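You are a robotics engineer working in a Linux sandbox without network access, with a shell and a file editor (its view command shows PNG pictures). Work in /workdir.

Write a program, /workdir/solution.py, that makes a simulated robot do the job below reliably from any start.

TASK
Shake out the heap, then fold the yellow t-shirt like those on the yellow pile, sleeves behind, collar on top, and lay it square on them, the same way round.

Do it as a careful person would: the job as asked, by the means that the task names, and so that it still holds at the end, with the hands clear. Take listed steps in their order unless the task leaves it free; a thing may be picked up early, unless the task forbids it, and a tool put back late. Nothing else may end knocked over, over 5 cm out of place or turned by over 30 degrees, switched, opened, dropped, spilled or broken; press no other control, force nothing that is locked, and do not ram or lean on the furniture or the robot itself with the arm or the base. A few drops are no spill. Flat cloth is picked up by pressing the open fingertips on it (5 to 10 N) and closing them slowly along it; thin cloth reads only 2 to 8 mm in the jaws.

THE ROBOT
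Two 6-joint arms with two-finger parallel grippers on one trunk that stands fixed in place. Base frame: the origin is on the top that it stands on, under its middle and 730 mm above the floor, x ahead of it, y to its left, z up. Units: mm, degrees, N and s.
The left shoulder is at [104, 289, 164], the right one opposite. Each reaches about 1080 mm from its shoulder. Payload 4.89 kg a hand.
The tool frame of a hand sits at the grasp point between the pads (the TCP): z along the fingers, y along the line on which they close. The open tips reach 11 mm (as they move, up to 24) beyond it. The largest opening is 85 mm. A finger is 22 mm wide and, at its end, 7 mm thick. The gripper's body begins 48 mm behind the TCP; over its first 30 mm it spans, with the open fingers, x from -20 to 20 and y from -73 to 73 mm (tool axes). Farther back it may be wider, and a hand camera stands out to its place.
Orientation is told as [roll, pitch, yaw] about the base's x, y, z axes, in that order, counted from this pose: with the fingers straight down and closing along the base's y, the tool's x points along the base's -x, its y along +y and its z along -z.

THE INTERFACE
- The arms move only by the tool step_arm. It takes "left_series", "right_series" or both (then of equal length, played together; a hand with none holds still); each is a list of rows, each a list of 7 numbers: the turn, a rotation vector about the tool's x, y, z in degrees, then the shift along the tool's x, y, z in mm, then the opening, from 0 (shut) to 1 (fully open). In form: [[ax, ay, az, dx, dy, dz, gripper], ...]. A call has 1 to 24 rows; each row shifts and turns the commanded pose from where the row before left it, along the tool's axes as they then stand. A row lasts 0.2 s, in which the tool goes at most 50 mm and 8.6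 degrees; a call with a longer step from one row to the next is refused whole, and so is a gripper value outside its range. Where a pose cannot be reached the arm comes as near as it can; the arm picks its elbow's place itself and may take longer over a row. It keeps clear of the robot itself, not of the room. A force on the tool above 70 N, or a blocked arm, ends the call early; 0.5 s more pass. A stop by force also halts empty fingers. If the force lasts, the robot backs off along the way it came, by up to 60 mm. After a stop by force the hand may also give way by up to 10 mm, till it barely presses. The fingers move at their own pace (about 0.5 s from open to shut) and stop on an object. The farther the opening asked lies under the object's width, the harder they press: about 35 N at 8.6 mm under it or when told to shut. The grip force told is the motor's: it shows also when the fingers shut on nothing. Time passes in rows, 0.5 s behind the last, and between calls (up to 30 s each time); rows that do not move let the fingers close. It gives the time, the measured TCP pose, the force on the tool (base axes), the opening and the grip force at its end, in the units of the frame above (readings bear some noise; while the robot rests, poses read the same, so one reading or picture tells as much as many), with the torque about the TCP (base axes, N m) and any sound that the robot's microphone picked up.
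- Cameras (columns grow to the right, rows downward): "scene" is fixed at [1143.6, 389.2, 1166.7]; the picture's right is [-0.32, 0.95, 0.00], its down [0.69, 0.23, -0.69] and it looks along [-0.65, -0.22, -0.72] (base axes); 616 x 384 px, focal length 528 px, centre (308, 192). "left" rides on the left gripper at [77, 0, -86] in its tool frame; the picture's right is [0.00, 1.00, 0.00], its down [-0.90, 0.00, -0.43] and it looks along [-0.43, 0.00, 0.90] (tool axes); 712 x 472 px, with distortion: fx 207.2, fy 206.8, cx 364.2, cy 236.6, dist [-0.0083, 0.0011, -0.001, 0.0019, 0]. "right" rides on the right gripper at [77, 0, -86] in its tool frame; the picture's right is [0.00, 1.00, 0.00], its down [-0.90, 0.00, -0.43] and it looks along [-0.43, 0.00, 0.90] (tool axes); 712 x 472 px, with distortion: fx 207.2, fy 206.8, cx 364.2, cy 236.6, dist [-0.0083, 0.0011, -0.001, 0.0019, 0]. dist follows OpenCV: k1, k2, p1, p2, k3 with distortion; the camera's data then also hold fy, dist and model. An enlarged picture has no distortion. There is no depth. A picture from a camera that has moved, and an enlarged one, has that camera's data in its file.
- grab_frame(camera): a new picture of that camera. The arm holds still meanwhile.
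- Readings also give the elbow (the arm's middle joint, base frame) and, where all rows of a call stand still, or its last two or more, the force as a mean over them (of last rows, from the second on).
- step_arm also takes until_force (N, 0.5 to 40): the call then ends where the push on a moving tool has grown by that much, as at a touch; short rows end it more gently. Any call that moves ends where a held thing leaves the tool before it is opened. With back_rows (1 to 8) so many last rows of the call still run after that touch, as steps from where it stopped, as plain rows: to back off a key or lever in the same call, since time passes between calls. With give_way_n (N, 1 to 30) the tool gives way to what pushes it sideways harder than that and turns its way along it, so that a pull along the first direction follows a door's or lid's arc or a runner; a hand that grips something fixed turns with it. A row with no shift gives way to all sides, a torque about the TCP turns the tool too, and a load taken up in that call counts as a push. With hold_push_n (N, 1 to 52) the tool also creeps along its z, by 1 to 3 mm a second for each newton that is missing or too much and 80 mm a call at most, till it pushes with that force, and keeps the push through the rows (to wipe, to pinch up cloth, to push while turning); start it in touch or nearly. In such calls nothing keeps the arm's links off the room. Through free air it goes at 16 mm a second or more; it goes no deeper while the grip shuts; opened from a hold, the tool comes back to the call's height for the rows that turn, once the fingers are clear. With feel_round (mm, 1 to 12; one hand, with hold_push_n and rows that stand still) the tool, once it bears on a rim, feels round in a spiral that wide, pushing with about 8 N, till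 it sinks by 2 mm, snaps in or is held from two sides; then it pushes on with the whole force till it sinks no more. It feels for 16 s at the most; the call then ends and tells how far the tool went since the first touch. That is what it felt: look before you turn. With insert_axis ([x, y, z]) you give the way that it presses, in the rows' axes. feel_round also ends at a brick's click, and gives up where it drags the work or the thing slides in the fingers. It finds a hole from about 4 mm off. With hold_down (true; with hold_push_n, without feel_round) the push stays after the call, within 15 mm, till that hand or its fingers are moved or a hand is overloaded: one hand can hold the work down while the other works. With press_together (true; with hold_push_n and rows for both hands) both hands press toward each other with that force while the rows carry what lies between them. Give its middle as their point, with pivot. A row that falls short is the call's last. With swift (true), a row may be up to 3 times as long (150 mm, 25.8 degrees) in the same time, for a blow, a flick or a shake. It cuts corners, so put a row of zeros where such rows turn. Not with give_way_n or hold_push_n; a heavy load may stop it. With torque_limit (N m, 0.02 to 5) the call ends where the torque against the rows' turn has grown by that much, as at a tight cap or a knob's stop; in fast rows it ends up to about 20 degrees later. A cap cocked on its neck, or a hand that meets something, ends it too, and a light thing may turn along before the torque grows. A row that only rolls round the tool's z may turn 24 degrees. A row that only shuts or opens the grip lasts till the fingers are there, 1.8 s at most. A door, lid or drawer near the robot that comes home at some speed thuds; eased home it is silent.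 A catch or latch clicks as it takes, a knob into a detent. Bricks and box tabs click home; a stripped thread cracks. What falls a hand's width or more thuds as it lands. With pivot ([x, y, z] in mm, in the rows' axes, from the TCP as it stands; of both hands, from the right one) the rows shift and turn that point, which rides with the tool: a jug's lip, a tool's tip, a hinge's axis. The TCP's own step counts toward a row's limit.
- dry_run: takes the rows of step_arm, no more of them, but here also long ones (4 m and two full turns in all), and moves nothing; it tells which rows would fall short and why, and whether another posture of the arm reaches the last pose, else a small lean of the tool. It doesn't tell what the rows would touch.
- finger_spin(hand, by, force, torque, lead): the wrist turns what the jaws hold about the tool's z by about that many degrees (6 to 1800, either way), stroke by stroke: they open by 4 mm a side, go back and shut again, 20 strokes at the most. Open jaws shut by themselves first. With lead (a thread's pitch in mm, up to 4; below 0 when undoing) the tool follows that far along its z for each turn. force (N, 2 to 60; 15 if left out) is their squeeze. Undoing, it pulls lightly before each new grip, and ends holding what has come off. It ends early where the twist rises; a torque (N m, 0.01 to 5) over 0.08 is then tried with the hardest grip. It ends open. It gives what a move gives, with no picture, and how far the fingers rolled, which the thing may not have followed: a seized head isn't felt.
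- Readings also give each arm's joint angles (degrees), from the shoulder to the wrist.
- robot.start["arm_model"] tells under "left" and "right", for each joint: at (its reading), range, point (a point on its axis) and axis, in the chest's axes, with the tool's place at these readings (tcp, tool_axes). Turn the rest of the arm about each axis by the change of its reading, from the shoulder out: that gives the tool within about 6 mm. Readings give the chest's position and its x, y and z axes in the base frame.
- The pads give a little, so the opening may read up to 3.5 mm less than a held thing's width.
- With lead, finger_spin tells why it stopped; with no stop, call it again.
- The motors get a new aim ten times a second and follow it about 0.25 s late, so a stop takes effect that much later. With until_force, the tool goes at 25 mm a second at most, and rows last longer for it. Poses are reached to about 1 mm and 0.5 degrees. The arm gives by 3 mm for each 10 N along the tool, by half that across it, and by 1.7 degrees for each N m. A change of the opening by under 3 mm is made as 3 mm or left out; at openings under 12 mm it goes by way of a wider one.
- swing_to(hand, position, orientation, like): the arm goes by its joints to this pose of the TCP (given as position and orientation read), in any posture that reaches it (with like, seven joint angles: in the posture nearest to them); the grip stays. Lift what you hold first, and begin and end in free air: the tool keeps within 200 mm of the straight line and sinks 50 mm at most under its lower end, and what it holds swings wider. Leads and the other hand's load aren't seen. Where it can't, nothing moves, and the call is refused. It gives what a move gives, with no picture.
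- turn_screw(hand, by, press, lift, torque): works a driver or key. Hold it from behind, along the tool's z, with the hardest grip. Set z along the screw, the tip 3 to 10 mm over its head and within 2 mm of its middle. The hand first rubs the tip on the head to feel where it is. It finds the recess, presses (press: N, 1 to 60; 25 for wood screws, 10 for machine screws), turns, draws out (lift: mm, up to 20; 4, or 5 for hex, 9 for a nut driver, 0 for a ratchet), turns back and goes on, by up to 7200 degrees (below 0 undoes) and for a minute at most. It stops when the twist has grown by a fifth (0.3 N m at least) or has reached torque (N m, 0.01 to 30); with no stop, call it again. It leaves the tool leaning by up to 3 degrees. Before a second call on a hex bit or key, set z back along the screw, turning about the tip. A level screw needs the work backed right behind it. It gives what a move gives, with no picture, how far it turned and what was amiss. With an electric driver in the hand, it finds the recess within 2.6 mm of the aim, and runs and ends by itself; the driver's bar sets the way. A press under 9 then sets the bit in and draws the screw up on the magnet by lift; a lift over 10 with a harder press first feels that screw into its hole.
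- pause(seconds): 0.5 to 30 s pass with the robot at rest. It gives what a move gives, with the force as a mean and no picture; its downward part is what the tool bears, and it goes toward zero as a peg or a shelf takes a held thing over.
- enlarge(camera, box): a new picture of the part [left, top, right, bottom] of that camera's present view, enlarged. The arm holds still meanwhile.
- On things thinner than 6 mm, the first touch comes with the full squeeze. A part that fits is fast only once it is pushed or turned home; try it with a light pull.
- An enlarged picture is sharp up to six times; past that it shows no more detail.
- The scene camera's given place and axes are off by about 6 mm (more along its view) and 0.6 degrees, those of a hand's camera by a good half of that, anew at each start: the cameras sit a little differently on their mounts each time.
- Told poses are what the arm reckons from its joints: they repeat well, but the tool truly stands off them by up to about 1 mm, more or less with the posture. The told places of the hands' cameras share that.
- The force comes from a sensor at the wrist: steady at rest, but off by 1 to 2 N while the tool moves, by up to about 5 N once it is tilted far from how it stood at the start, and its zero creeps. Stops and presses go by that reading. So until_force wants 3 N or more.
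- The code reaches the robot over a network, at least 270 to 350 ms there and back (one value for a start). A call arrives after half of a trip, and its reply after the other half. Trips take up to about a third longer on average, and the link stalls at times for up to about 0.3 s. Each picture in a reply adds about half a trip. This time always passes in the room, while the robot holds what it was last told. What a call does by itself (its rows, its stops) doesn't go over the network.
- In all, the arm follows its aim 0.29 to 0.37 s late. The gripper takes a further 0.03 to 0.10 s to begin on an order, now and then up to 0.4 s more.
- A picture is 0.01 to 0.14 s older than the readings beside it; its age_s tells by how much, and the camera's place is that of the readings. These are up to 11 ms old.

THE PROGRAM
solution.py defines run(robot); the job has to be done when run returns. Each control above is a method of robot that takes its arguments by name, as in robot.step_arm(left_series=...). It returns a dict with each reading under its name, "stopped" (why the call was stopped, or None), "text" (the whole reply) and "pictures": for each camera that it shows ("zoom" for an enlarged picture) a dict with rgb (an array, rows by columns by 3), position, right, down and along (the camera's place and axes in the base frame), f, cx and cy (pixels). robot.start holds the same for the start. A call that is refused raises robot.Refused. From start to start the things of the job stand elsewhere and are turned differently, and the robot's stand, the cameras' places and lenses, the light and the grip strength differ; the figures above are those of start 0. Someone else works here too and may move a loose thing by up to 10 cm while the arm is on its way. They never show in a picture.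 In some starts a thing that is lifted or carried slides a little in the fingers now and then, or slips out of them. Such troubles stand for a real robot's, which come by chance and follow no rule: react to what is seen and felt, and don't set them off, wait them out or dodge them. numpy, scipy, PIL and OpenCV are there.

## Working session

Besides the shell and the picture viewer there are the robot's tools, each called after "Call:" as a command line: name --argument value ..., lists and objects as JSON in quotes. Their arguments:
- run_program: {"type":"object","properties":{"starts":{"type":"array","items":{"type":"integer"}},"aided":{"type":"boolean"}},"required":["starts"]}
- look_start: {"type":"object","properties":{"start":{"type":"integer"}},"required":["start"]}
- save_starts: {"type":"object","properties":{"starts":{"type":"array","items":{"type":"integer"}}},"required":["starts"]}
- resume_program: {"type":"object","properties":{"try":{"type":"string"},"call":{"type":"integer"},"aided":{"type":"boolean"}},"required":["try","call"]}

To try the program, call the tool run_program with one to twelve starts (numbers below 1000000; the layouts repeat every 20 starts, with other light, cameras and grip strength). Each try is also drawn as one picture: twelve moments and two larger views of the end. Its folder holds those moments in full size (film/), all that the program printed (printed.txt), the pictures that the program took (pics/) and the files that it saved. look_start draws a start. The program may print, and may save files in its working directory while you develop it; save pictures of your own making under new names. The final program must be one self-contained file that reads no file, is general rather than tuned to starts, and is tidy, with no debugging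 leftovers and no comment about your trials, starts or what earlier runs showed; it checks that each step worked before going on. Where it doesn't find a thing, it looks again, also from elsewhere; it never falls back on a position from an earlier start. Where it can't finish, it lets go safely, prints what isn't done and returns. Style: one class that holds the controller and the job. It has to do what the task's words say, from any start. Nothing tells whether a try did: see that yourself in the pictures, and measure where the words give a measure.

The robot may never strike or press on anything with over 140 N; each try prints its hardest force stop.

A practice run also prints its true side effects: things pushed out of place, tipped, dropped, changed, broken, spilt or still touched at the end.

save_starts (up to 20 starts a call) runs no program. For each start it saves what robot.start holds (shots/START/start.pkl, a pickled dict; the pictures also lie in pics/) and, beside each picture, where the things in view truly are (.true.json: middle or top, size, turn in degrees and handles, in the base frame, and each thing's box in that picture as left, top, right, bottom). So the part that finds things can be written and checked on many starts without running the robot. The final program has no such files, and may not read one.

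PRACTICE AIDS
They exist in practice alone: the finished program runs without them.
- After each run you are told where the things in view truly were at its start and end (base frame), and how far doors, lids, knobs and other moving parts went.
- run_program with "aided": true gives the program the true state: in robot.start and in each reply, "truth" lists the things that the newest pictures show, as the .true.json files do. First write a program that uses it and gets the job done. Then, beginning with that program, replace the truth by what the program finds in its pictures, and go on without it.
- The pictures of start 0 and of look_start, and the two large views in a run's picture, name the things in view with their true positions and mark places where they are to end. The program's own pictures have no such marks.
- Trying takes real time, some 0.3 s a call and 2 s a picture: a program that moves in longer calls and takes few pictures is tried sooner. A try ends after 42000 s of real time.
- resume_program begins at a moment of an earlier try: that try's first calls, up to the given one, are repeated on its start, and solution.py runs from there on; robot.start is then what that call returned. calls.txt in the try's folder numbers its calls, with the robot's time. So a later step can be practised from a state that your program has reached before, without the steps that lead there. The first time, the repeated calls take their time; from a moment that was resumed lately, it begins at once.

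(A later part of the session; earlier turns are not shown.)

View /workdir/pics/a.png

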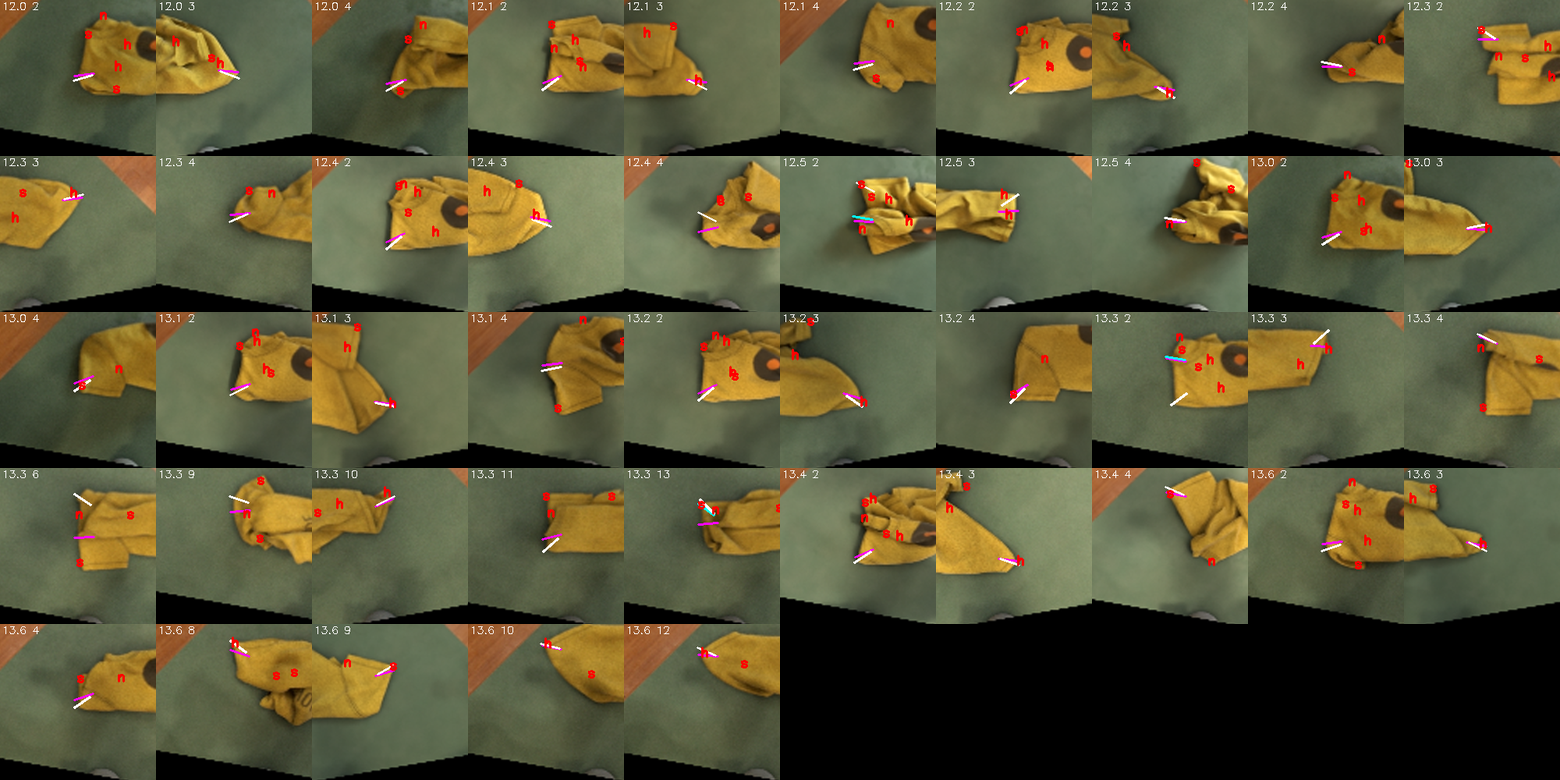

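```bash
cd /workdir/dev; wc -l src/*.py *.py; cat src/1_head.py; cat build.sh job.py wrap.py ed.py
```

```text
  149 src/1_head.py
  260 src/2_motion.py
  104 src/3_sight.py
   80 src/4_survey.py
  158 src/5_open.py
  164 src/6_fold.py
   57 base.py
   29 cam.py
  204 core.py
   12 ed.py
  105 exp.py
  126 fake.py
   14 job.py
    8 last.py
   18 mont.py
   12 pileview.py
   29 replay.py
    1 shape.py
   18 t1.py
   17 t2.py
   11 views.py
   63 wrap.py
 1639 total
"""Shakes out a yellow t-shirt, folds it like those on the pile and lays it on them.

A hand's pose is seven numbers: the point where its shut fingertips meet (x, y, z), its yaw,
the lean of its fingers (towards x and y, in degrees) and the gap of its jaws.
"""
import itertools

import cv2
import numpy as np
from scipy.spatial.transform import Rotation as Rot

HANDS = ("left", "right")
SIDE = {"left": 1.0, "right": -1.0}
OTHER = {"left": "right", "right": "left"}
UP = np.array([0.0, 0.0, 1.0])
TOOL_DOWN = np.diag([-1.0, 1.0, -1.0])
FULL_GAP = 85.0
TIP = 24.0
PINCH_GAP = 50.0
JOINT_RANGES = np.array([(-170, 170), (-95, 112), (2, 164), (-66, 273), (15, 165), (-175, 175)])
MAST = np.array([(0, 0, 0, 0, 0, 1300, 22), (0, 0, 0, 0, 0, 70, 50), (-85, 10, 95, 55, 10, 95, 36)], float)

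# The shirt lying flat: across from its middle line, and along from its middle towards the collar.
HALF_LENGTH = 240.0
HALF_WIDTH = 170.0
RIGHT_HALF = np.array([(53, 0), (146, -48), (260, -126), (208, -213), (HALF_WIDTH, -205), (HALF_WIDTH, -2 * HALF_LENGTH)]) + (0, HALF_LENGTH)
SHIRT = np.vstack([[(0, HALF_LENGTH - 10)], RIGHT_HALF, RIGHT_HALF[::-1] * (-1, 1)])
PILE_HEIGHT = 50.0

# Plan views of the table share one grid.
CELL = 4.0
EXTENT = 900.0
GRID = np.stack(np.meshgrid(*[np.arange(-EXTENT, EXTENT, CELL)] * 2, indexing="ij"), -1)


class Setback(Exception):
    """A step did not work."""


def unit(v):
    v = np.asarray(v, float)
    return v / max(np.linalg.norm(v), 1e-9)


def heading(deg):
    return np.array([np.cos(np.radians(deg)), np.sin(np.radians(deg))])


def bearing(v):
    return float(np.degrees(np.arctan2(v[1], v[0])))


def wrap(deg):
    return (deg + 180.0) % 360.0 - 180.0


def across(v):
    return np.array([-v[1], v[0]])


def at(xy, z):
    return np.array([xy[0], xy[1], z], float)


def placed(points, origin, turn):
    """Points of a pattern whose second axis is laid along the bearing `turn`."""
    points, along = np.asarray(points, float), heading(turn)
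    return origin - points[..., :1] * across(along) + points[..., 1:] * along


def attitude(yaw, lean):
    tilt = Rot.from_rotvec(np.asarray(lean, float) @ [[0, -1, 0], [1, 0, 0]], degrees=True)
    return (tilt * Rot.from_rotvec(np.multiply.outer(yaw, UP), degrees=True)).as_matrix() @ TOOL_DOWN


def tool_frame(pose):
    axes = attitude(pose[..., 3], pose[..., 4:6])
    return pose[..., :3] - TIP * axes[..., 2], axes


def shifted(pose, by=(0.0, 0.0), up=0.0, gap=None):
    return np.array([*(pose[:3] + at(by, up)), *pose[3:6], pose[6] if gap is None else gap])


def dot(a, b):
    return np.einsum("...i,...i->...", a, b)


def capsule_gaps(first, second):
    """Gaps between all capsules of one list and all of another; a capsule is its two ends and its radius."""
    first, second = first[..., :, None, :], second[..., None, :, :]
    u, v, w = first[..., 3:6] - first[..., :3], second[..., 3:6] - second[..., :3], first[..., :3] - second[..., :3]
    uu, vv, uv, uw, vw = dot(u, u), dot(v, v), dot(u, v), dot(u, w), dot(v, w)
    s = np.clip((uv * vw - vv * uw) / (uu * vv - uv * uv + 1e-6), 0, 1)
    t = np.clip((uv * s + vw) / vv, 0, 1)
    s = np.clip((uv * t - uw) / uu, 0, 1)
    between = w + s[..., None] * u - t[..., None] * v
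    return np.sqrt(dot(between, between)) - first[..., 6] - second[..., 6]


def creased(polygon, point, normal):
    """The two layers of a polygon whose part beyond a line is folded over that line."""
    layers = []
    for sign in (-1.0, 1.0):
        depth, kept = sign * (polygon - point) @ normal, []
        for p, q, a, b in zip(polygon, np.roll(polygon, -1, 0), depth, np.roll(depth, -1)):
            if a >= 0:
                kept.append(p)
            if a * b < 0:
                kept.append(p + (q - p) * a / (a - b))
        kept = np.array(kept)
        layers.append(kept - 2 * np.maximum((kept - point) @ normal, 0)[:, None] * normal)
    return layers


def stamp(polygons, corner=(-EXTENT, -EXTENT), shape=GRID.shape[:2]):
    """Polygons drawn into a grid that begins at `corner`."""
    image = np.zeros(shape, np.uint8)
    for polygon in polygons:
        cv2.fillPoly(image, [np.round((polygon - corner)[:, ::-1] * 16 / CELL).astype(np.int32)], 1, shift=4)
    return image


def cell_of(xy):
    return np.clip(np.round((np.asarray(xy) + EXTENT) / CELL).astype(int), 0, len(GRID) - 1)


def patches(mask):
    """The connected parts of a mask, largest first, without specks."""
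    mask = cv2.morphologyEx(mask.astype(np.uint8), cv2.MORPH_OPEN, np.ones((3, 3), np.uint8))
    _, labels, stats, _ = cv2.connectedComponentsWithStats(mask)
    return [labels == 1 + k for k in np.argsort(-stats[1:, 4]) if stats[1 + k, 4] * CELL ** 2 > 2500]


def filled(mask):
    contours, _ = cv2.findContours(mask.astype(np.uint8), cv2.RETR_EXTERNAL, cv2.CHAIN_APPROX_SIMPLE)
    return cv2.drawContours(np.zeros(mask.shape, np.uint8), contours, -1, 1, -1) > 0


def outline_box(points):
    """Middle, bearing and size (along that bearing, across it) of the rectangle that a patch fills best."""
    def box(angle):
        axes = np.array([heading(angle), heading(angle + 90.0)])
        low, high = np.percentile(points @ axes.T, [3, 97], axis=0)
        return (low + high) / 2 @ axes, angle, (high - low) / 0.94

    return min(map(box, np.arange(0.0, 90.0, 1.0)), key=lambda found: found[2].prod())


cd /workdir; cat dev/src/[1-9]*.py dev/wrap.py dev/job.py > solution.py
def job(s):
    s.table=np.array([(622,-54),(-283,-959),(-849,-393),(56,512.)]); s.pile=(np.array([-455.,-295]),-46.,np.array([202.,228])); s.carrier='right'
    s.choose_layout(); s.say('layout',s.middle,s.turn)
    import os
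    if os.environ.get('FLAT'): s.move(s.to_look(HANDS)); s.fold_sides(); s.fold_in_half()
    mv=s.move
    def move(paths,pace=140.0,steer=True):
        if list(paths)==['right'] and len(paths['right'])>10:
            p=paths['right']
            mv({'right':p[:8]},pace); s.picture('scene'); s.picture('right'); mv({'right':p[8:]},pace); s.picture('right')
        else: mv(paths,pace,steer)
    s.move=move
    s.tow_to_pile(); s.say('result',s.check_pile())
    s.move({s.carrier:[s.view_over(s.carrier,s.pile[0],330.)]}); s.picture(s.carrier)

# ---------------- development wrapper
import time, traceback
from PIL import Image
def fmt(x):
    if isinstance(x,np.ndarray): return str(np.round(x).astype(int).tolist()).replace(' ','')
    if isinstance(x,(float,np.floating)): return f'{x:.2f}' if abs(x)<3 else f'{x:.0f}'
    if isinstance(x,(tuple,list)): return '('+','.join(map(fmt,x))+')'
    if isinstance(x,dict): return '{'+' '.join(f'{k[0]}:{fmt(v)}' for k,v in x.items())+'}'
    return str(x)
class Dev(ShirtFolder):
    def __init__(s,robot):
        super().__init__(robot); s.f=open('log.txt','w'); s.t0=time.time(); s.k=0; s.im=None; s.tr=None; s.truth()
    def say(s,*a): print(*map(fmt,a),file=s.f,flush=True)
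    def where(s):
        return next(f'{f.name}' for f in traceback.extract_stack()[::-1] if f.name not in('where','play','move','look','picture','match','pinch','<dictcomp>','<listcomp>','release','lay','steer'))
    def truth(s):
        for t in s.now.get('truth',[]):
            if t['name']=='yellow band t-shirt':
                c=fmt(np.array(t['own_corners']+[t['neck']]))+f" open {t['lies_open']} top {t['top_z']:.0f}"; s.T=t
                if c[:40]!=s.tr: s.say('    truth',c)
                s.tr=c[:40]
    def picture(s,c):
        p=super().picture(c); s.truth(); return p
    def why(s,paths):
        return min(((float(d[k].min()),' '.join(k),p) for p in s.steps(paths,70.,25.) for d in [s.margins(p)] for k in d),key=lambda a:a[0])
    def steer(s,paths):
        t=time.process_time(); r=super().steer(paths)
        if r[1]<6: s.say('   path',s.where(),s.why(r[0]),f'{time.process_time()-t:.1f}s')
        return r
    def play(s,paths,pace=48.0,**o):
        ok=super().play(paths,pace,**o); n=s.now
        s.say(f"[{time.time()-s.t0:.0f}|{n['t']}]",s.where(),'PINCH' if 'hold_push_n' in o else '','' if ok else 'SHORT '+str(n['stopped'])[:90],*[f"{h[0]}{fmt(s.read_pose(h,0)[:6])} F{np.linalg.norm(n[h+'_contact_force']):.0f} g{n[h+'_finger_gap']}/{n[h+'_finger_force']:.0f}" for h in paths]); return ok
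    def flush(s):
        if s.im is not None: Image.fromarray(s.im).save(f'view{s.k:02d}.png')
    def px(s,P): P=np.asarray(P,float); return np.round(np.stack([(440-P[...,1])/2,(700-P[...,0])/2],-1)).astype(np.int32)
    def look(s,hands,height=3.0):
        seen,views=super().look(hands,height); s.k+=1
        rgb=[cv2.cvtColor(v,cv2.COLOR_HSV2RGB) for v in views]; w=[sum(s.colours(v))*1.+(v[...,2]>0)*0.01 for v in views]
        im=(sum(r*k[...,None] for r,k in zip(rgb,w))/(sum(w)[...,None]+1e-6)*255).clip(0,255).astype(np.uint8)
        s.im=cv2.resize(im[400:205:-1,335:115:-1],None,fx=2,fy=2,interpolation=cv2.INTER_CUBIC); s.say('    view',s.k,s.where())
        cv2.polylines(s.im,[s.px(s.table)],True,(255,255,255)); cv2.putText(s.im,s.where(),(4,385),0,0.5,(255,255,255))
        if hasattr(s,'T'):
            for i,p in enumerate(s.T['own_corners']+[s.T['neck']]): cv2.putText(s.im,'hhssn'[i],tuple(s.px(p[:2])+[-3,4]),0,0.45,(255,0,0))
        s.flush(); return seen,views
    def match(s,seen,shapes,turns,origin=None):
        r=super().match(seen,shapes,turns,origin); s.say('    match',r)
        cv2.polylines(s.im,[s.px(placed(p,r[1],r[2])) for p in shapes[r[0]]],True,(0,255,255)); s.flush(); return r
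    def shows_print(s,*a):
        r=super().shows_print(*a); s.say('    print',r,int(s.print_mask(a[1],cv2.erode(np.uint8(a[0]>0),np.ones((7,7),np.uint8))>0).sum()*16)); return r
    def seen_box(s,*a):
        r=super().seen_box(*a); s.say('    box',r[0],bearing(r[1]),r[2]); return r
    def pinch(s,edges,*a,**k):
        for spot,o,_ in edges.values(): cv2.line(s.im,tuple(s.px(spot)),tuple(s.px(spot+o*PINCH_GAP)),(255,0,255),2)
        s.flush(); return super().pinch(edges,*a,**k)
def run(robot):
    if 'arm_model' not in robot.start:
        robot.start['arm_model']={h:{'point':[[60.,SIDE[h]*420.,0]]} for h in HANDS}
    if 'left_position' not in robot.start or 'right_position' not in robot.start: robot.start.update(robot.pause(seconds=0.5))
    s=Dev(robot)
    try: job(s)
    except Setback as e: s.say('STOPPED',e); print('STOPPED',e)
    except Exception: s.say('CRASH',traceback.format_exc()); print(traceback.format_exc())
import glob
def rep(a,b,cnt=1):
    hits=[f for f in glob.glob('/workdir/dev/src/*.py')+['/workdir/dev/wrap.py','/workdir/dev/job.py'] if a in open(f).read()]
    assert hits,('missing',a[:60])
    n=sum(open(f).read().count(a) for f in hits); assert cnt==0 or n==cnt,(n,a[:60])
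    for f in hits: s=open(f).read(); open(f,'w').write(s.replace(a,b))
def method(name,text):
    import re
    for f in glob.glob('/workdir/dev/src/*.py'):
        s=open(f).read(); m=re.search(r'(    @staticmethod\n)?    def '+name+r'\(.*?(?=^    def |^    @|^    # ----|^\S|\Z)',s,re.S|re.M)
        if m: open(f,'w').write(s[:m.start()]+(text.strip('\n')+'\n\n' if text else '')+s[m.end():]); return
    raise Exception(name)
```

```bash
cd /workdir/dev; cat src/2_motion.py
```

```text
class ShirtFolder:
    def __init__(self, robot):
        self.robot = robot
        self.now = robot.start
        self.base = {h: np.array(robot.start["arm_model"][h]["point"][0][:2], float) for h in HANDS}
        self.pose = {h: self.read_pose(h, self.now[h + "_finger_gap"] if self.now[h + "_finger_gap"] > 20 else 0.0) for h in HANDS}
        self.table = None
        self.pile = None
        self.carrier = None

    # ---- the arms' geometry

    def read_pose(self, hand, gap):
        axes = Rot.from_euler("xyz", self.now[hand + "_orientation"], degrees=True).as_matrix() @ TOOL_DOWN
        lean = unit(axes[:2, 2]) * np.degrees(np.arccos(np.clip(-axes[2, 2], -1, 1)))
        yaw = bearing((attitude(0.0, lean) @ TOOL_DOWN).T @ axes @ TOOL_DOWN[:, 0])
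        return self.stance(hand, np.array(self.now[hand + "_position"]) + TIP * axes[:, 2], yaw, min(gap, FULL_GAP), lean)

    def stance(self, hand, tip, yaw, gap=0.0, lean=None):
        """A pose, by default leaning so that the wrist keeps off the arm's foot and the mast, and within reach."""
        out = tip[:2] - self.base[hand]
        radius = np.linalg.norm(out)
        if lean is None:
            lean = unit(out) * (np.interp(np.hypot(radius, tip[2] + 100), [730, 900], [0, 50]) - np.interp(radius, [200, 330], [32, 0]))
            lean = lean - unit(tip[:2]) * np.interp(np.linalg.norm(tip[:2]), [110, 190], [25, 0])
        middle = -SIDE[hand] * (wrap(-SIDE[hand] * bearing(out) - 60.0) + 60.0 - np.degrees(np.arcsin(134.0 / max(radius, 270.0))))
        return np.array([*tip, middle + wrap(yaw - middle), *lean, gap], float)

    def arm(self, hand, poses):
        """Joint angles, spare reach and link capsules of an arm at each of these poses."""
        flip = np.array([1.0, -SIDE[hand], 1.0])
        tcp, axes = tool_frame(poses)
        tcp, x, y, z = tcp * flip, axes[..., 0] * flip, axes[..., 1] * flip, axes[..., 2] * flip
        foot = np.broadcast_to(at(self.base[hand], 164.0) * flip, tcp.shape)
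        wrist = tcp - 242.0 * z
        reach_x, reach_y, _ = (wrist - foot).T
        radius = np.hypot(reach_x, reach_y)
        q1 = np.arctan2(reach_y, reach_x) - np.arcsin(np.minimum(1.0, 134.0 / radius))
        e = np.stack([np.cos(q1), np.sin(q1), 0 * q1], -1)
        n = np.cross(UP, e)
        axis = np.cross(z, n)
        axis /= np.linalg.norm(axis, axis=-1, keepdims=True)
        knuckle = wrist - 100.0 * axis
        out, rise = dot(knuckle - foot, e), (knuckle - foot)[:, 2]
        span = np.hypot(out, rise)
        q3 = np.arccos(np.clip((span ** 2 - 425.0 ** 2 - 392.0 ** 2) / (2 * 425.0 * 392.0), -1, 1))
        q2 = np.arctan2(out, rise) - np.arctan2(392.0 * np.sin(q3), 425.0 + 392.0 * np.cos(q3))
        q4 = q2 + q3 - np.arctan2(dot(axis, e), axis[:, 2]) + np.pi / 2
        q5 = np.arccos(np.clip(-dot(z, n), -1, 1))
        q6 = -np.arctan2(dot(np.cross(axis, x), z), -dot(axis, x))
        q = np.degrees(np.stack([q1, q2, q3, q4, q5, q6], -1))
        for joint, about in ((0, 0.0), (3, 104.0), (5, wrap(q[:, 0]) + SIDE[hand] * poses[:, 3])):
            q[:, joint] = about + wrap(q[:, joint] - about)
        elbow = foot + 425.0 * (np.sin(q2)[:, None] * e + np.cos(q2)[:, None] * UP)
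        links = [
            (foot - 164.0 * UP, foot + 10.0 * UP, 75.0),
            (foot, foot + 155.0 * n, 72.0),
            (foot + 138.0 * n, elbow + 138.0 * n, 55.0),
            (elbow + 150.0 * n, elbow, 62.0),
            (elbow + 7.0 * n, knuckle - 127.0 * n, 45.0),
            (knuckle - 140.0 * n, knuckle, 45.0),
            (knuckle - 15.0 * axis, wrist, 45.0),
            (wrist - 15.0 * z, tcp - 110.0 * z, 45.0),
            (tcp - 65.0 * z - 50.0 * y, tcp - 65.0 * z + 50.0 * y, 25.0),
            (tcp - 100.0 * z + 75.0 * x, tcp - 150.0 * z + 90.0 * x, 24.0),
            (tcp - 50.0 * z, tcp, 20.0),
        ]
        body = np.stack([np.column_stack([a * flip, b * flip, np.full(len(a), r)]) for a, b, r in links], 1)
        return q, np.minimum(815.0 - span, radius - 140.0), body

    def margins(self, poses):
        """How far (mm) poses keep from the reach, the joints' ends, the mast, the table and the arms.

        Where the hands are given several poses each, the left one's run down and the right one's across.
        """
        found, bodies = {}, {}
        for hand, options in poses.items():
            q, spare, body = self.arm(hand, np.atleast_2d(options))
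            own = capsule_gaps(body[:, 5:], body[:, :5])
            margins = {
                "reach": spare + 15.0,
                "joints": 10.0 + 3.0 * np.minimum(q - JOINT_RANGES[:, 0], JOINT_RANGES[:, 1] - q).min(1),
                "mast": capsule_gaps(body, MAST).min((1, 2)),
                "arm": np.minimum(own[:, :, :3].min((1, 2)) - 25.0, own[:, 2:, 3:].min((1, 2)) + 10.0),
                "table": (np.minimum(body[..., 2], body[..., 5]) - body[..., 6])[:, 2:10].min(1) + 10.0,
            }
            found.update({(hand, name): values[:, None] if hand == "left" else values[None] for name, values in margins.items()})
            bodies[hand] = body
        if len(bodies) == 2:
            found["both", "arms"] = capsule_gaps(bodies["left"][:, None], bodies["right"][None]).min((2, 3))
        return found

    def leeway(self, poses):
        return min(values.min() for values in self.margins(poses).values())

    def steps(self, paths, far, turn):
        """The poses along paths that are played together, in steps of at most `far` mm and `turn` degrees."""
        here = dict(self.pose)
        for i in range(max(map(len, paths.values()))):
            goal = {h: path[min(i, len(path) - 1)] for h, path in paths.items()}
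            change = [goal[h] - here[h] for h in paths]
            spin = [np.hypot(d[3], np.linalg.norm(d[4:6])) + 0.3 * min(abs(d[3]), np.linalg.norm(d[4:6])) for d in change]
            count = int(max(max((np.linalg.norm(d[:3]) + 0.42 * np.linalg.norm(d[4:6])) / far, s / turn) for d, s in zip(change, spin))) + 1
            for k in range(1, count + 1):
                yield {**here, **{h: shifted(here[h] + d * k / count, gap=goal[h][6]) for h, d in zip(paths, change)}}
            here.update(goal)

    def path_leeway(self, paths):
        return min(self.leeway(poses) for poses in self.steps(paths, 70.0, 25.0))

    @staticmethod
    def leaned(pose):
        """The pose with its fingers leaned in several ways; open jaws stay level."""
        tilts = [(a, 0) for a in (0, -12, 12, -24, 24, -36, 36)] if pose[6] else list(itertools.product((0, -16, 16, -32, 32), repeat=2))
        options = np.tile(pose, (len(tilts), 1))
        options[:, 4:6] += tilts @ np.array([heading(pose[3]), heading(pose[3] + 90.0)])
        return options[np.linalg.norm(options[:, 4:6], axis=1) <= max(52.0, np.linalg.norm(pose[4:6]) + 1)]

    def steer(self, paths):
        """The paths with the fingers leaned as far as it takes to keep clear, and their leeway."""
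        room = self.path_leeway(paths)
        if room >= 10:
            return paths, room
        total, before, trail = np.zeros((1, 1)), {h: self.pose[h][None] for h in HANDS}, []
        for poses in self.steps(paths, 70.0, 25.0):
            options = {h: self.leaned(poses[h]) if h in paths else poses[h][None] for h in HANDS}
            sway = [((options[h][:, None, 4:6] - before[h][None, :, 4:6]) ** 2).sum(-1) / 40.0 for h in HANDS]
            tilt = [np.linalg.norm(options[h] - poses[h], axis=1) / 8.0 for h in HANDS]
            ways = (total + sway[0][:, None, :, None] + sway[1][None, :, None, :]).reshape(len(tilt[0]), len(tilt[1]), -1)
            total = ways.min(-1) + tilt[0][:, None] + tilt[1] + sum(np.maximum(16.0 - values, 0) ** 2 for values in self.margins(options).values())
            trail.append((options, ways.argmin(-1)))
            before = options
        steered, k = {h: [] for h in paths}, total.argmin()
        for options, came_from in reversed(trail):
            picks = dict(zip(HANDS, np.unravel_index(k, came_from.shape)))
            for h in paths:
                steered[h].insert(0, options[h][picks[h]])
            k = came_from.ravel()[k]
        return max((paths, room), (steered, self.path_leeway(steered)), key=lambda found: found[1])

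    # ---- motion

    def holds(self, hand):
        return self.pose[hand][6] == 0 and self.now[hand + "_finger_gap"] > 0.8

    def play(self, paths, pace=48.0, **options):
        """Runs the hands along their paths at `pace` mm a row; tells whether they got to the end."""
        turn = 8.2 if pace < 50 else 24.0
        if pace > 50:
            options["swift"] = True
        steps = list(self.steps(paths, pace, turn))
        for first in range(0, len(steps), 24):
            rows = {h + "_series": [] for h in paths}
            for poses in steps[first:first + 24]:
                for h in paths:
                    (p, axes), (q, new) = tool_frame(self.pose[h]), tool_frame(poses[h])
                    spin = Rot.from_matrix(axes.T @ new).as_rotvec(degrees=True)
                    rows[h + "_series"].append([float(v) for v in (*spin, *(axes.T @ (q - p)), poses[h][6] / FULL_GAP)])
                    self.pose[h] = poses[h]
            self.now = {**self.now, **self.robot.step_arm(**rows, **options)}
            told = {h: self.read_pose(h, self.pose[h][6]) for h in paths}
            arrived = not self.now["stopped"] and all(np.linalg.norm((told[h] - self.pose[h])[:3]) < 12 for h in paths)
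            if not arrived or "hold_push_n" in options:
                self.pose.update(told)
            if self.now["stopped"] or not (arrived or "hold_push_n" in options):
                return False
        return True

    def move(self, paths, pace=140.0, steer=True):
        """Like play, for paths that have to be clear and to be run to their end with all that is held."""
        if not paths:
            return
        paths, room = self.steer(paths) if steer else (paths, self.path_leeway(paths))
        if room < -5:
            raise Setback("a way is not clear")
        holding = [h for h in paths if self.holds(h) and all(pose[6] == 0 for pose in paths[h])]
        arrived = self.play(paths, pace)
        if not all(map(self.holds, holding)):
            raise Setback("the cloth slipped out of the fingers")
        if not arrived:
            raise Setback("a hand did not arrive")

    def carried(self, hand, tips, spin=0.0, yaw=None):
        """A path through these fingertip points with shut jaws that turn by `spin` on the way."""
        path = [self.stance(hand, np.asarray(tip, float), 0.0) for tip in tips]
        for i, pose in enumerate(path):
            pose[3] = (self.pose[hand][3] if yaw is None else yaw) + spin * (i + 1) / len(path)
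        return path

    def rest_pose(self, hand, swing=0.0):
        """A pose beside the table, `swing` degrees farther round to the arm's own side."""
        tip = at(self.base[hand] + 370.0 * heading(SIDE[hand] * swing), 330.0)
        return self.stance(hand, tip, SIDE[hand] * (swing - 10.0), FULL_GAP)

    def make_room(self, hand, poses):
        """Swings the idle arm aside as far as the working hand needs at these poses."""
        idle, swings = OTHER[hand], [0.0, 45.0, 90.0, 115.0]
        room = [min(12.0, *(self.margins({hand: pose, idle: self.rest_pose(idle, swing)})["both", "arms"].min() for pose in poses)) for swing in swings]
        self.move({idle: [self.rest_pose(idle, swing) for swing in swings[:int(np.argmax(room)) + 1]]})

    def to_look(self, hands, x=290.0):
        """Paths that bring the hands' cameras over the front of the table."""
        paths = {}
        for h in hands:
            aside = SIDE[h] * bearing(self.pose[h][:2] - self.base[h])
            paths[h] = [self.rest_pose(h, swing) for swing in (75.0, 30.0) if 170 > aside > swing + 20] + [self.look_pose(h, (x, SIDE[h] * 190.0))]
        return paths

    def look_pose(self, hand, xy, height=590.0, yaw=None):
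        """A pose that puts the hand's camera over a point, with the fingers well out of the view."""
        yaw = 0.0 if yaw is None else yaw
        lean = -4.0 * heading(yaw)
        return self.stance(hand, at(xy, height) + attitude(yaw, lean) @ (-77.0, 0.0, 86.0 + TIP), yaw, FULL_GAP, lean)

    def off_edge(self, middle, outward):
        """The point nearest to `middle` at which both open fingertips stand on the table."""
        for back in range(0, 36, 3):
            if min(self.on_table(middle + (out - back) * outward) for out in (-PINCH_GAP / 2, PINCH_GAP / 2)) > 12:
                return middle - back * outward
        raise Setback("the cloth lies too near the table's edge")

    def pinch(self, *plans, spin=0.0, height=6.0):
        """Pinches up cloth by the plan that the arms can follow best; returns that plan if it worked.

        A plan gives for each hand the spot of one fingertip, the direction to the other one, which sweeps
        the cloth up to it, and the points that the hand has to reach later, turning by `spin`.
        """
        choices = []
        for plan in plans:
            for quarters in itertools.product((-90.0, 90.0), repeat=len(plan)):
                paths, fuss = {}, 0.0
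                for (h, (spot, outward, later)), quarter in zip(plan.items(), quarters):
                    over = self.stance(h, at(self.off_edge(spot + outward * PINCH_GAP / 2, outward), height), bearing(outward) + quarter, PINCH_GAP, (0.0, 0.0))
                    paths[h] = [shifted(over, up=up) for up in (110, 50, 18, 4, 0)] + self.carried(h, later, spin, over[3])
                    fuss += 0.02 * abs(over[3] - self.pose[h][3])
                choices.append((fuss - min(self.path_leeway(paths), 16.0), paths, plan))
        tried = []
        for _, paths, plan in sorted(choices, key=lambda choice: choice[0]):
            tried.append((*self.steer(paths), plan))
            if tried[-1][1] >= 8:
                break
        paths, _, plan = max(tried, key=lambda found: found[1])
        down = {h: [pose for pose in path if pose[6] > 0] for h, path in paths.items()}
        self.move(down, steer=False)
        gaps = [PINCH_GAP] * 4 + list(np.arange(PINCH_GAP - 11, 5, -11)) + [0.0]
        self.play({h: [shifted(down[h][-1], plan[h][1] * (gap - PINCH_GAP) / 2, gap=gap) for gap in gaps] for h in plan}, hold_push_n=7.0)
        if all(map(self.holds, plan)):
            return plan
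        self.move({h: [shifted(self.pose[h], up=up, gap=PINCH_GAP) for up in (3, 6, 9, 100)] for h in plan})
        return None

    def let_go(self, onward):
        """Paths that open the jaws and rise, brushing each cloth's end over in the given direction."""
        moves = ((8, 0, 20), (16, 0, 36), (24, 0, PINCH_GAP), (48, 1, PINCH_GAP), (56, 30, PINCH_GAP), (50, 75, PINCH_GAP))
        paths = {}
        for h, direction in onward.items():
            slope = abs(tool_frame(self.pose[h])[1][2, 1])
            paths[h] = [shifted(self.pose[h], np.asarray(direction) * by, up + slope * gap / 2, gap) for by, up, gap in moves]
        return paths
```

```bash
cd /workdir/dev; cat src/3_sight.py src/4_survey.py
```

```text
    # ---- pictures

    def picture(self, camera):
        self.now = {**self.now, **self.robot.grab_frame(camera=camera)}
        return self.now["pictures"][camera]

    @staticmethod
    def plan_view(picture, height):
        """Hue, saturation and brightness of a hand's picture on the level `height`; black where the hand hides it."""
        rays = np.dstack([GRID, np.full(GRID.shape[:2], height)]).astype(np.float32) - np.float32(picture["position"])
        right, down, depth = (rays @ np.float32(picture[axis]) for axis in ("right", "down", "along"))
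        x, y = right / np.maximum(depth, 1.0), down / np.maximum(depth, 1.0)
        hidden = (depth < 1.0) | (np.abs(x) > 2) | (np.abs(y) > 2) | ((y > 0.13) & (np.abs(x) < 0.36 + 1.45 * y))
        x, y = np.where(hidden, 0, x), np.where(hidden, 0, y)
        k1, k2, p1, p2, k3 = (float(k) for k in picture["dist"])
        r = x * x + y * y
        gain = 1 + r * (k1 + r * (k2 + r * k3))
        u = picture["f"] * (x * gain + 2 * p1 * x * y + p2 * (r + 2 * x * x)) + picture["cx"]
        v = picture["fy"] * (y * gain + p1 * (r + 2 * y * y) + 2 * p2 * x * y) + picture["cy"]
        rgb = cv2.remap(np.asarray(picture["rgb"], np.float32) / 255.0, np.float32(np.where(hidden, -9, u)), np.float32(v), cv2.INTER_LINEAR)
        return cv2.cvtColor(rgb, cv2.COLOR_RGB2HSV)

    @staticmethod
    def colours(hsv):
        """Where a plan view shows yellow cloth, and where the table's top."""
        hue, saturation, value = cv2.split(hsv)
        yellow = (hue > 32.5) & (hue < 62) & (saturation > 0.47) & (value > 0.12)
        green = (hue > 55) & (hue < 160) & (saturation > 0.1) & (saturation <= 0.47) & (value > 0.1)
        return yellow, green

    def on_table(self, xy):
        """How far a point lies inside the table's edge."""
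        return cv2.pointPolygonTest(self.table.astype(np.float32), (float(xy[0]), float(xy[1])), True)

    def look(self, hands, height=3.0):
        """The shirt in plan: 1 on it, -1 on the bare table, 0 where unseen; and the plan views."""
        views = [self.plan_view(self.picture(h), height) for h in hands]
        votes = sum(yellow.astype(int) - green for yellow, green in map(self.colours, views))
        top = stamp([self.table]) > 0
        near = cv2.dilate(np.uint8(top), np.ones((31, 31), np.uint8)) > 0
        off_pile = np.linalg.norm(GRID - self.pile[0], axis=-1) > 200
        parts = [part for part in patches((votes > 0) & near & off_pile) if (part & top).sum() * CELL ** 2 > 4000]
        if not parts:
            raise Setback("the shirt is not in view")
        seen = np.where(top, -1.0, 0.0) * (votes < 0)
        seen[filled(parts[0]) & (votes >= 0)] = 1.0
        return seen.astype(np.float32), views

    def match(self, seen, shapes, turns, origin=None):
        """The shape (a list of polygons), place and turn that cover the seen cloth best, and the share that is amiss."""
        low = np.clip(cell_of(GRID[seen > 0].mean(0)) - 125, 0, len(GRID) - 250)
        window = np.s_[low[0]:low[0] + 250, low[1]:low[1] + 250]
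        worth = np.where(seen == 0, np.float32(-0.05), seen)[window]

        def best_place(k, turn):
            polygons = [placed(polygon, np.zeros(2), turn) for polygon in shapes[k]]
            corner = np.vstack(polygons).min(0)
            size = tuple((np.ptp(np.vstack(polygons), axis=0) / CELL + 2).astype(int))
            score = cv2.matchTemplate(worth, np.float32(stamp(polygons, corner, size)), cv2.TM_CCORR)
            places = GRID[window][:score.shape[0], :score.shape[1]] - corner
            if origin is not None:
                score = score - 0.04 * ((places - origin) ** 2).sum(-1)
            return score.max(), k, turn, places.reshape(-1, 2)[score.argmax()]

        _, k, turn, _ = max((best_place(k, turn) for k in range(len(shapes)) for turn in turns), key=lambda found: found[0])
        _, k, turn, place = max((best_place(k, turn + by) for by in np.arange(-4.5, 5, 1.5)), key=lambda found: found[0])
        cover = stamp([placed(polygon, place, turn) for polygon in shapes[k]]) > 0
        return k, place, turn, float(((seen > 0) & ~cover | (seen < 0) & cover).sum() / (seen > 0).sum())

    @staticmethod
    def local_shift(seen, polygons, point):
        """How far the outline round a point lies from that of the polygons, and the share that is amiss even so."""
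        i, j = cell_of(point)
        window = np.s_[i - 18:i + 19, j - 18:j + 19]
        model = np.float32((2.0 * stamp(polygons) - 1)[window] * (np.linalg.norm(GRID[window] - point, axis=-1) < 72))
        around = seen[i - 28:i + 29, j - 28:j + 29]
        wrong = (cv2.matchTemplate(np.abs(around), np.abs(model), cv2.TM_CCORR) - cv2.matchTemplate(around, model, cv2.TM_CCORR)) / 2
        shifts = GRID[:21, :21] - GRID[10, 10]
        k = (wrong + 0.015 * (shifts ** 2).sum(-1)).argmin()
        return shifts.reshape(-1, 2)[k], float(wrong.ravel()[k] / np.abs(model).sum())

    def print_mask(self, views, cloth):
        """Where the dark disc with its orange middle shows on the cloth."""
        found = np.zeros(cloth.shape, bool)
        for hsv in views:
            yellow, green = self.colours(hsv)
            if (yellow & cloth).any():
                hue, value = hsv[..., 0], hsv[..., 2] / np.median(hsv[..., 2][yellow & cloth])
                found |= cloth & ~green & (value > 0.05) & ((value < 0.6) | (hue < 28))
        return found

    def shows_print(self, seen, views):
        inside = cv2.erode(np.uint8(seen > 0), np.ones((7, 7), np.uint8)) > 0
        return self.print_mask(views, inside).sum() * CELL ** 2 > 1500

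    @staticmethod
    def farthest_tip(seen, direction):
        """The cloth's outermost end in a direction, and the way that it points."""
        cloth = GRID[seen > 0]
        reach = cloth @ direction
        tip = cloth[np.argmax(reach)]
        tip = cloth[(reach > reach.max() - 5) & (np.linalg.norm(cloth - tip, axis=1) < 40)].mean(0)
        return tip, unit(tip - cloth[np.linalg.norm(cloth - tip, axis=1) < 55].mean(0))

    # ---- the table and the pile

    def round_mast(self, hand, start, goal):
        """A path between the arm's foot and the mast, from a pose in front to one behind or back."""
        angles = [wrap(-SIDE[hand] * bearing(pose[:2] - self.base[hand]) - 90.0) + 90.0 for pose in (start, goal)]
        path = []
        for angle in sorted((70.0, 95.0, 120.0, 145.0), reverse=angles[0] > angles[1]):
            if min(angles) + 10 < angle < max(angles) - 10:
                share = (angle - angles[0]) / (angles[1] - angles[0])
                pose = start + (goal - start) * share
                pose[:2] = self.base[hand] + np.interp(angle, [70, 120, 145], [280, 275, 330]) * heading(-SIDE[hand] * angle)
                pose[4:6] = -15.0 * heading(-SIDE[hand] * angle)
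                path.append(shifted(pose, gap=goal[6]))
        return path + [goal]

    def look_round(self):
        """Finds the table's top and the pile, from in front of the mast and from behind it."""
        front = {h: self.look_pose(h, (440.0, SIDE[h] * 230.0), 600.0) for h in HANDS}
        rear = {h: self.look_pose(h, (-150.0, SIDE[h] * 280.0), 600.0, -SIDE[h] * 85.0) for h in HANDS}
        self.move({h: [front[h]] for h in HANDS})
        pictures = [self.picture(h) for h in HANDS]
        self.move({h: self.round_mast(h, front[h], rear[h]) for h in HANDS})
        pictures += [self.picture(h) for h in HANDS]
        for middle in self.read_survey(pictures):
            self.carrier = min(HANDS, key=lambda h: np.linalg.norm(middle - self.base[h]))
            self.pile = self.measure_pile(middle)
            self.move({self.carrier: [rear[self.carrier]]})
            if self.pile:
                break
        self.move({h: self.round_mast(h, rear[h], front[h]) for h in HANDS})
        if not self.pile:
            raise Setback("the pile is not in view")

    def read_survey(self, pictures):
        """Notes the table's outline and returns the middles of the yellow things on it, the hindmost first."""
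        yellow, green = np.any([self.colours(self.plan_view(picture, 0.0)) for picture in pictures], axis=0)
        tops = [part for whole in patches(yellow | green)[:1] for part in patches(whole & green)]
        if not tops:
            raise Setback("the table is not in view")
        self.table = cv2.convexHull(GRID[np.any(tops, axis=0)].astype(np.float32))[:, 0].astype(float)
        yellow = sum(self.colours(self.plan_view(picture, 40.0))[0].astype(int) for picture in pictures) > 0
        middles = [GRID[part].mean(0) for part in patches(yellow) if part.sum() * CELL ** 2 > 12000]
        return sorted((m for m in middles if self.on_table(m) > 60 and m[0] < 60), key=lambda m: m[0])

    def view_over(self, hand, xy, height):
        """The clear pose nearest to having the hand's camera over a point behind the mast."""
        for pull in (0.0, 60.0, 120.0, 180.0, 240.0):
            spot = xy + pull * unit(np.array([-200.0, SIDE[hand] * 230.0]) - xy)
            for yaw in (120.0, 150.0, 90.0, 180.0, 60.0):
                pose = self.look_pose(hand, spot, height, -SIDE[hand] * yaw)
                if self.path_leeway({hand: [pose]}) > 8:
                    return pose
        raise Setback("the pile is out of reach")

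    def measure_pile(self, middle):
        """Middle, collar bearing and (width, length) of the pile's top shirt, looked at from close by."""
        found = None
        for _ in range(3):
            self.move({self.carrier: [self.view_over(self.carrier, middle, 500.0)]})
            found = self.folded_shirt(self.plan_view(self.picture(self.carrier), PILE_HEIGHT), middle)
            if not found or np.linalg.norm(found[0] - middle) < 40:
                break
            middle = found[0]
        return found

    def folded_shirt(self, hsv, near):
        """Middle, collar bearing and (width, length) of a folded shirt that a plan view shows near a point, or None."""
        yellow = self.colours(hsv)[0] & (np.linalg.norm(GRID - near, axis=-1) < 270)
        if yellow.sum() * CELL ** 2 < 12000:
            return None
        hue, saturation = np.median(hsv[yellow], axis=0)[:2]
        for part in patches(yellow & (hsv[..., 0] > hue - 5) & (hsv[..., 1] > 0.84 * saturation))[:1]:
            part = stamp([cv2.convexHull(GRID[part].astype(np.float32))[:, 0]]) > 0
            middle, angle, size = outline_box(GRID[part])
            discs = patches(self.print_mask([hsv], cv2.erode(np.uint8(part), np.ones((5, 5), np.uint8)) > 0))
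            if discs and part.sum() * CELL ** 2 > 0.85 * size.prod() and 160 < size.min() and size.max() < 330:
                k = max(range(4), key=lambda quarter: heading(angle + 90 * quarter) @ (middle - GRID[discs[0]].mean(0)))
                return middle, wrap(angle + 90 * k), size if k % 2 else size[::-1]
        return None
```

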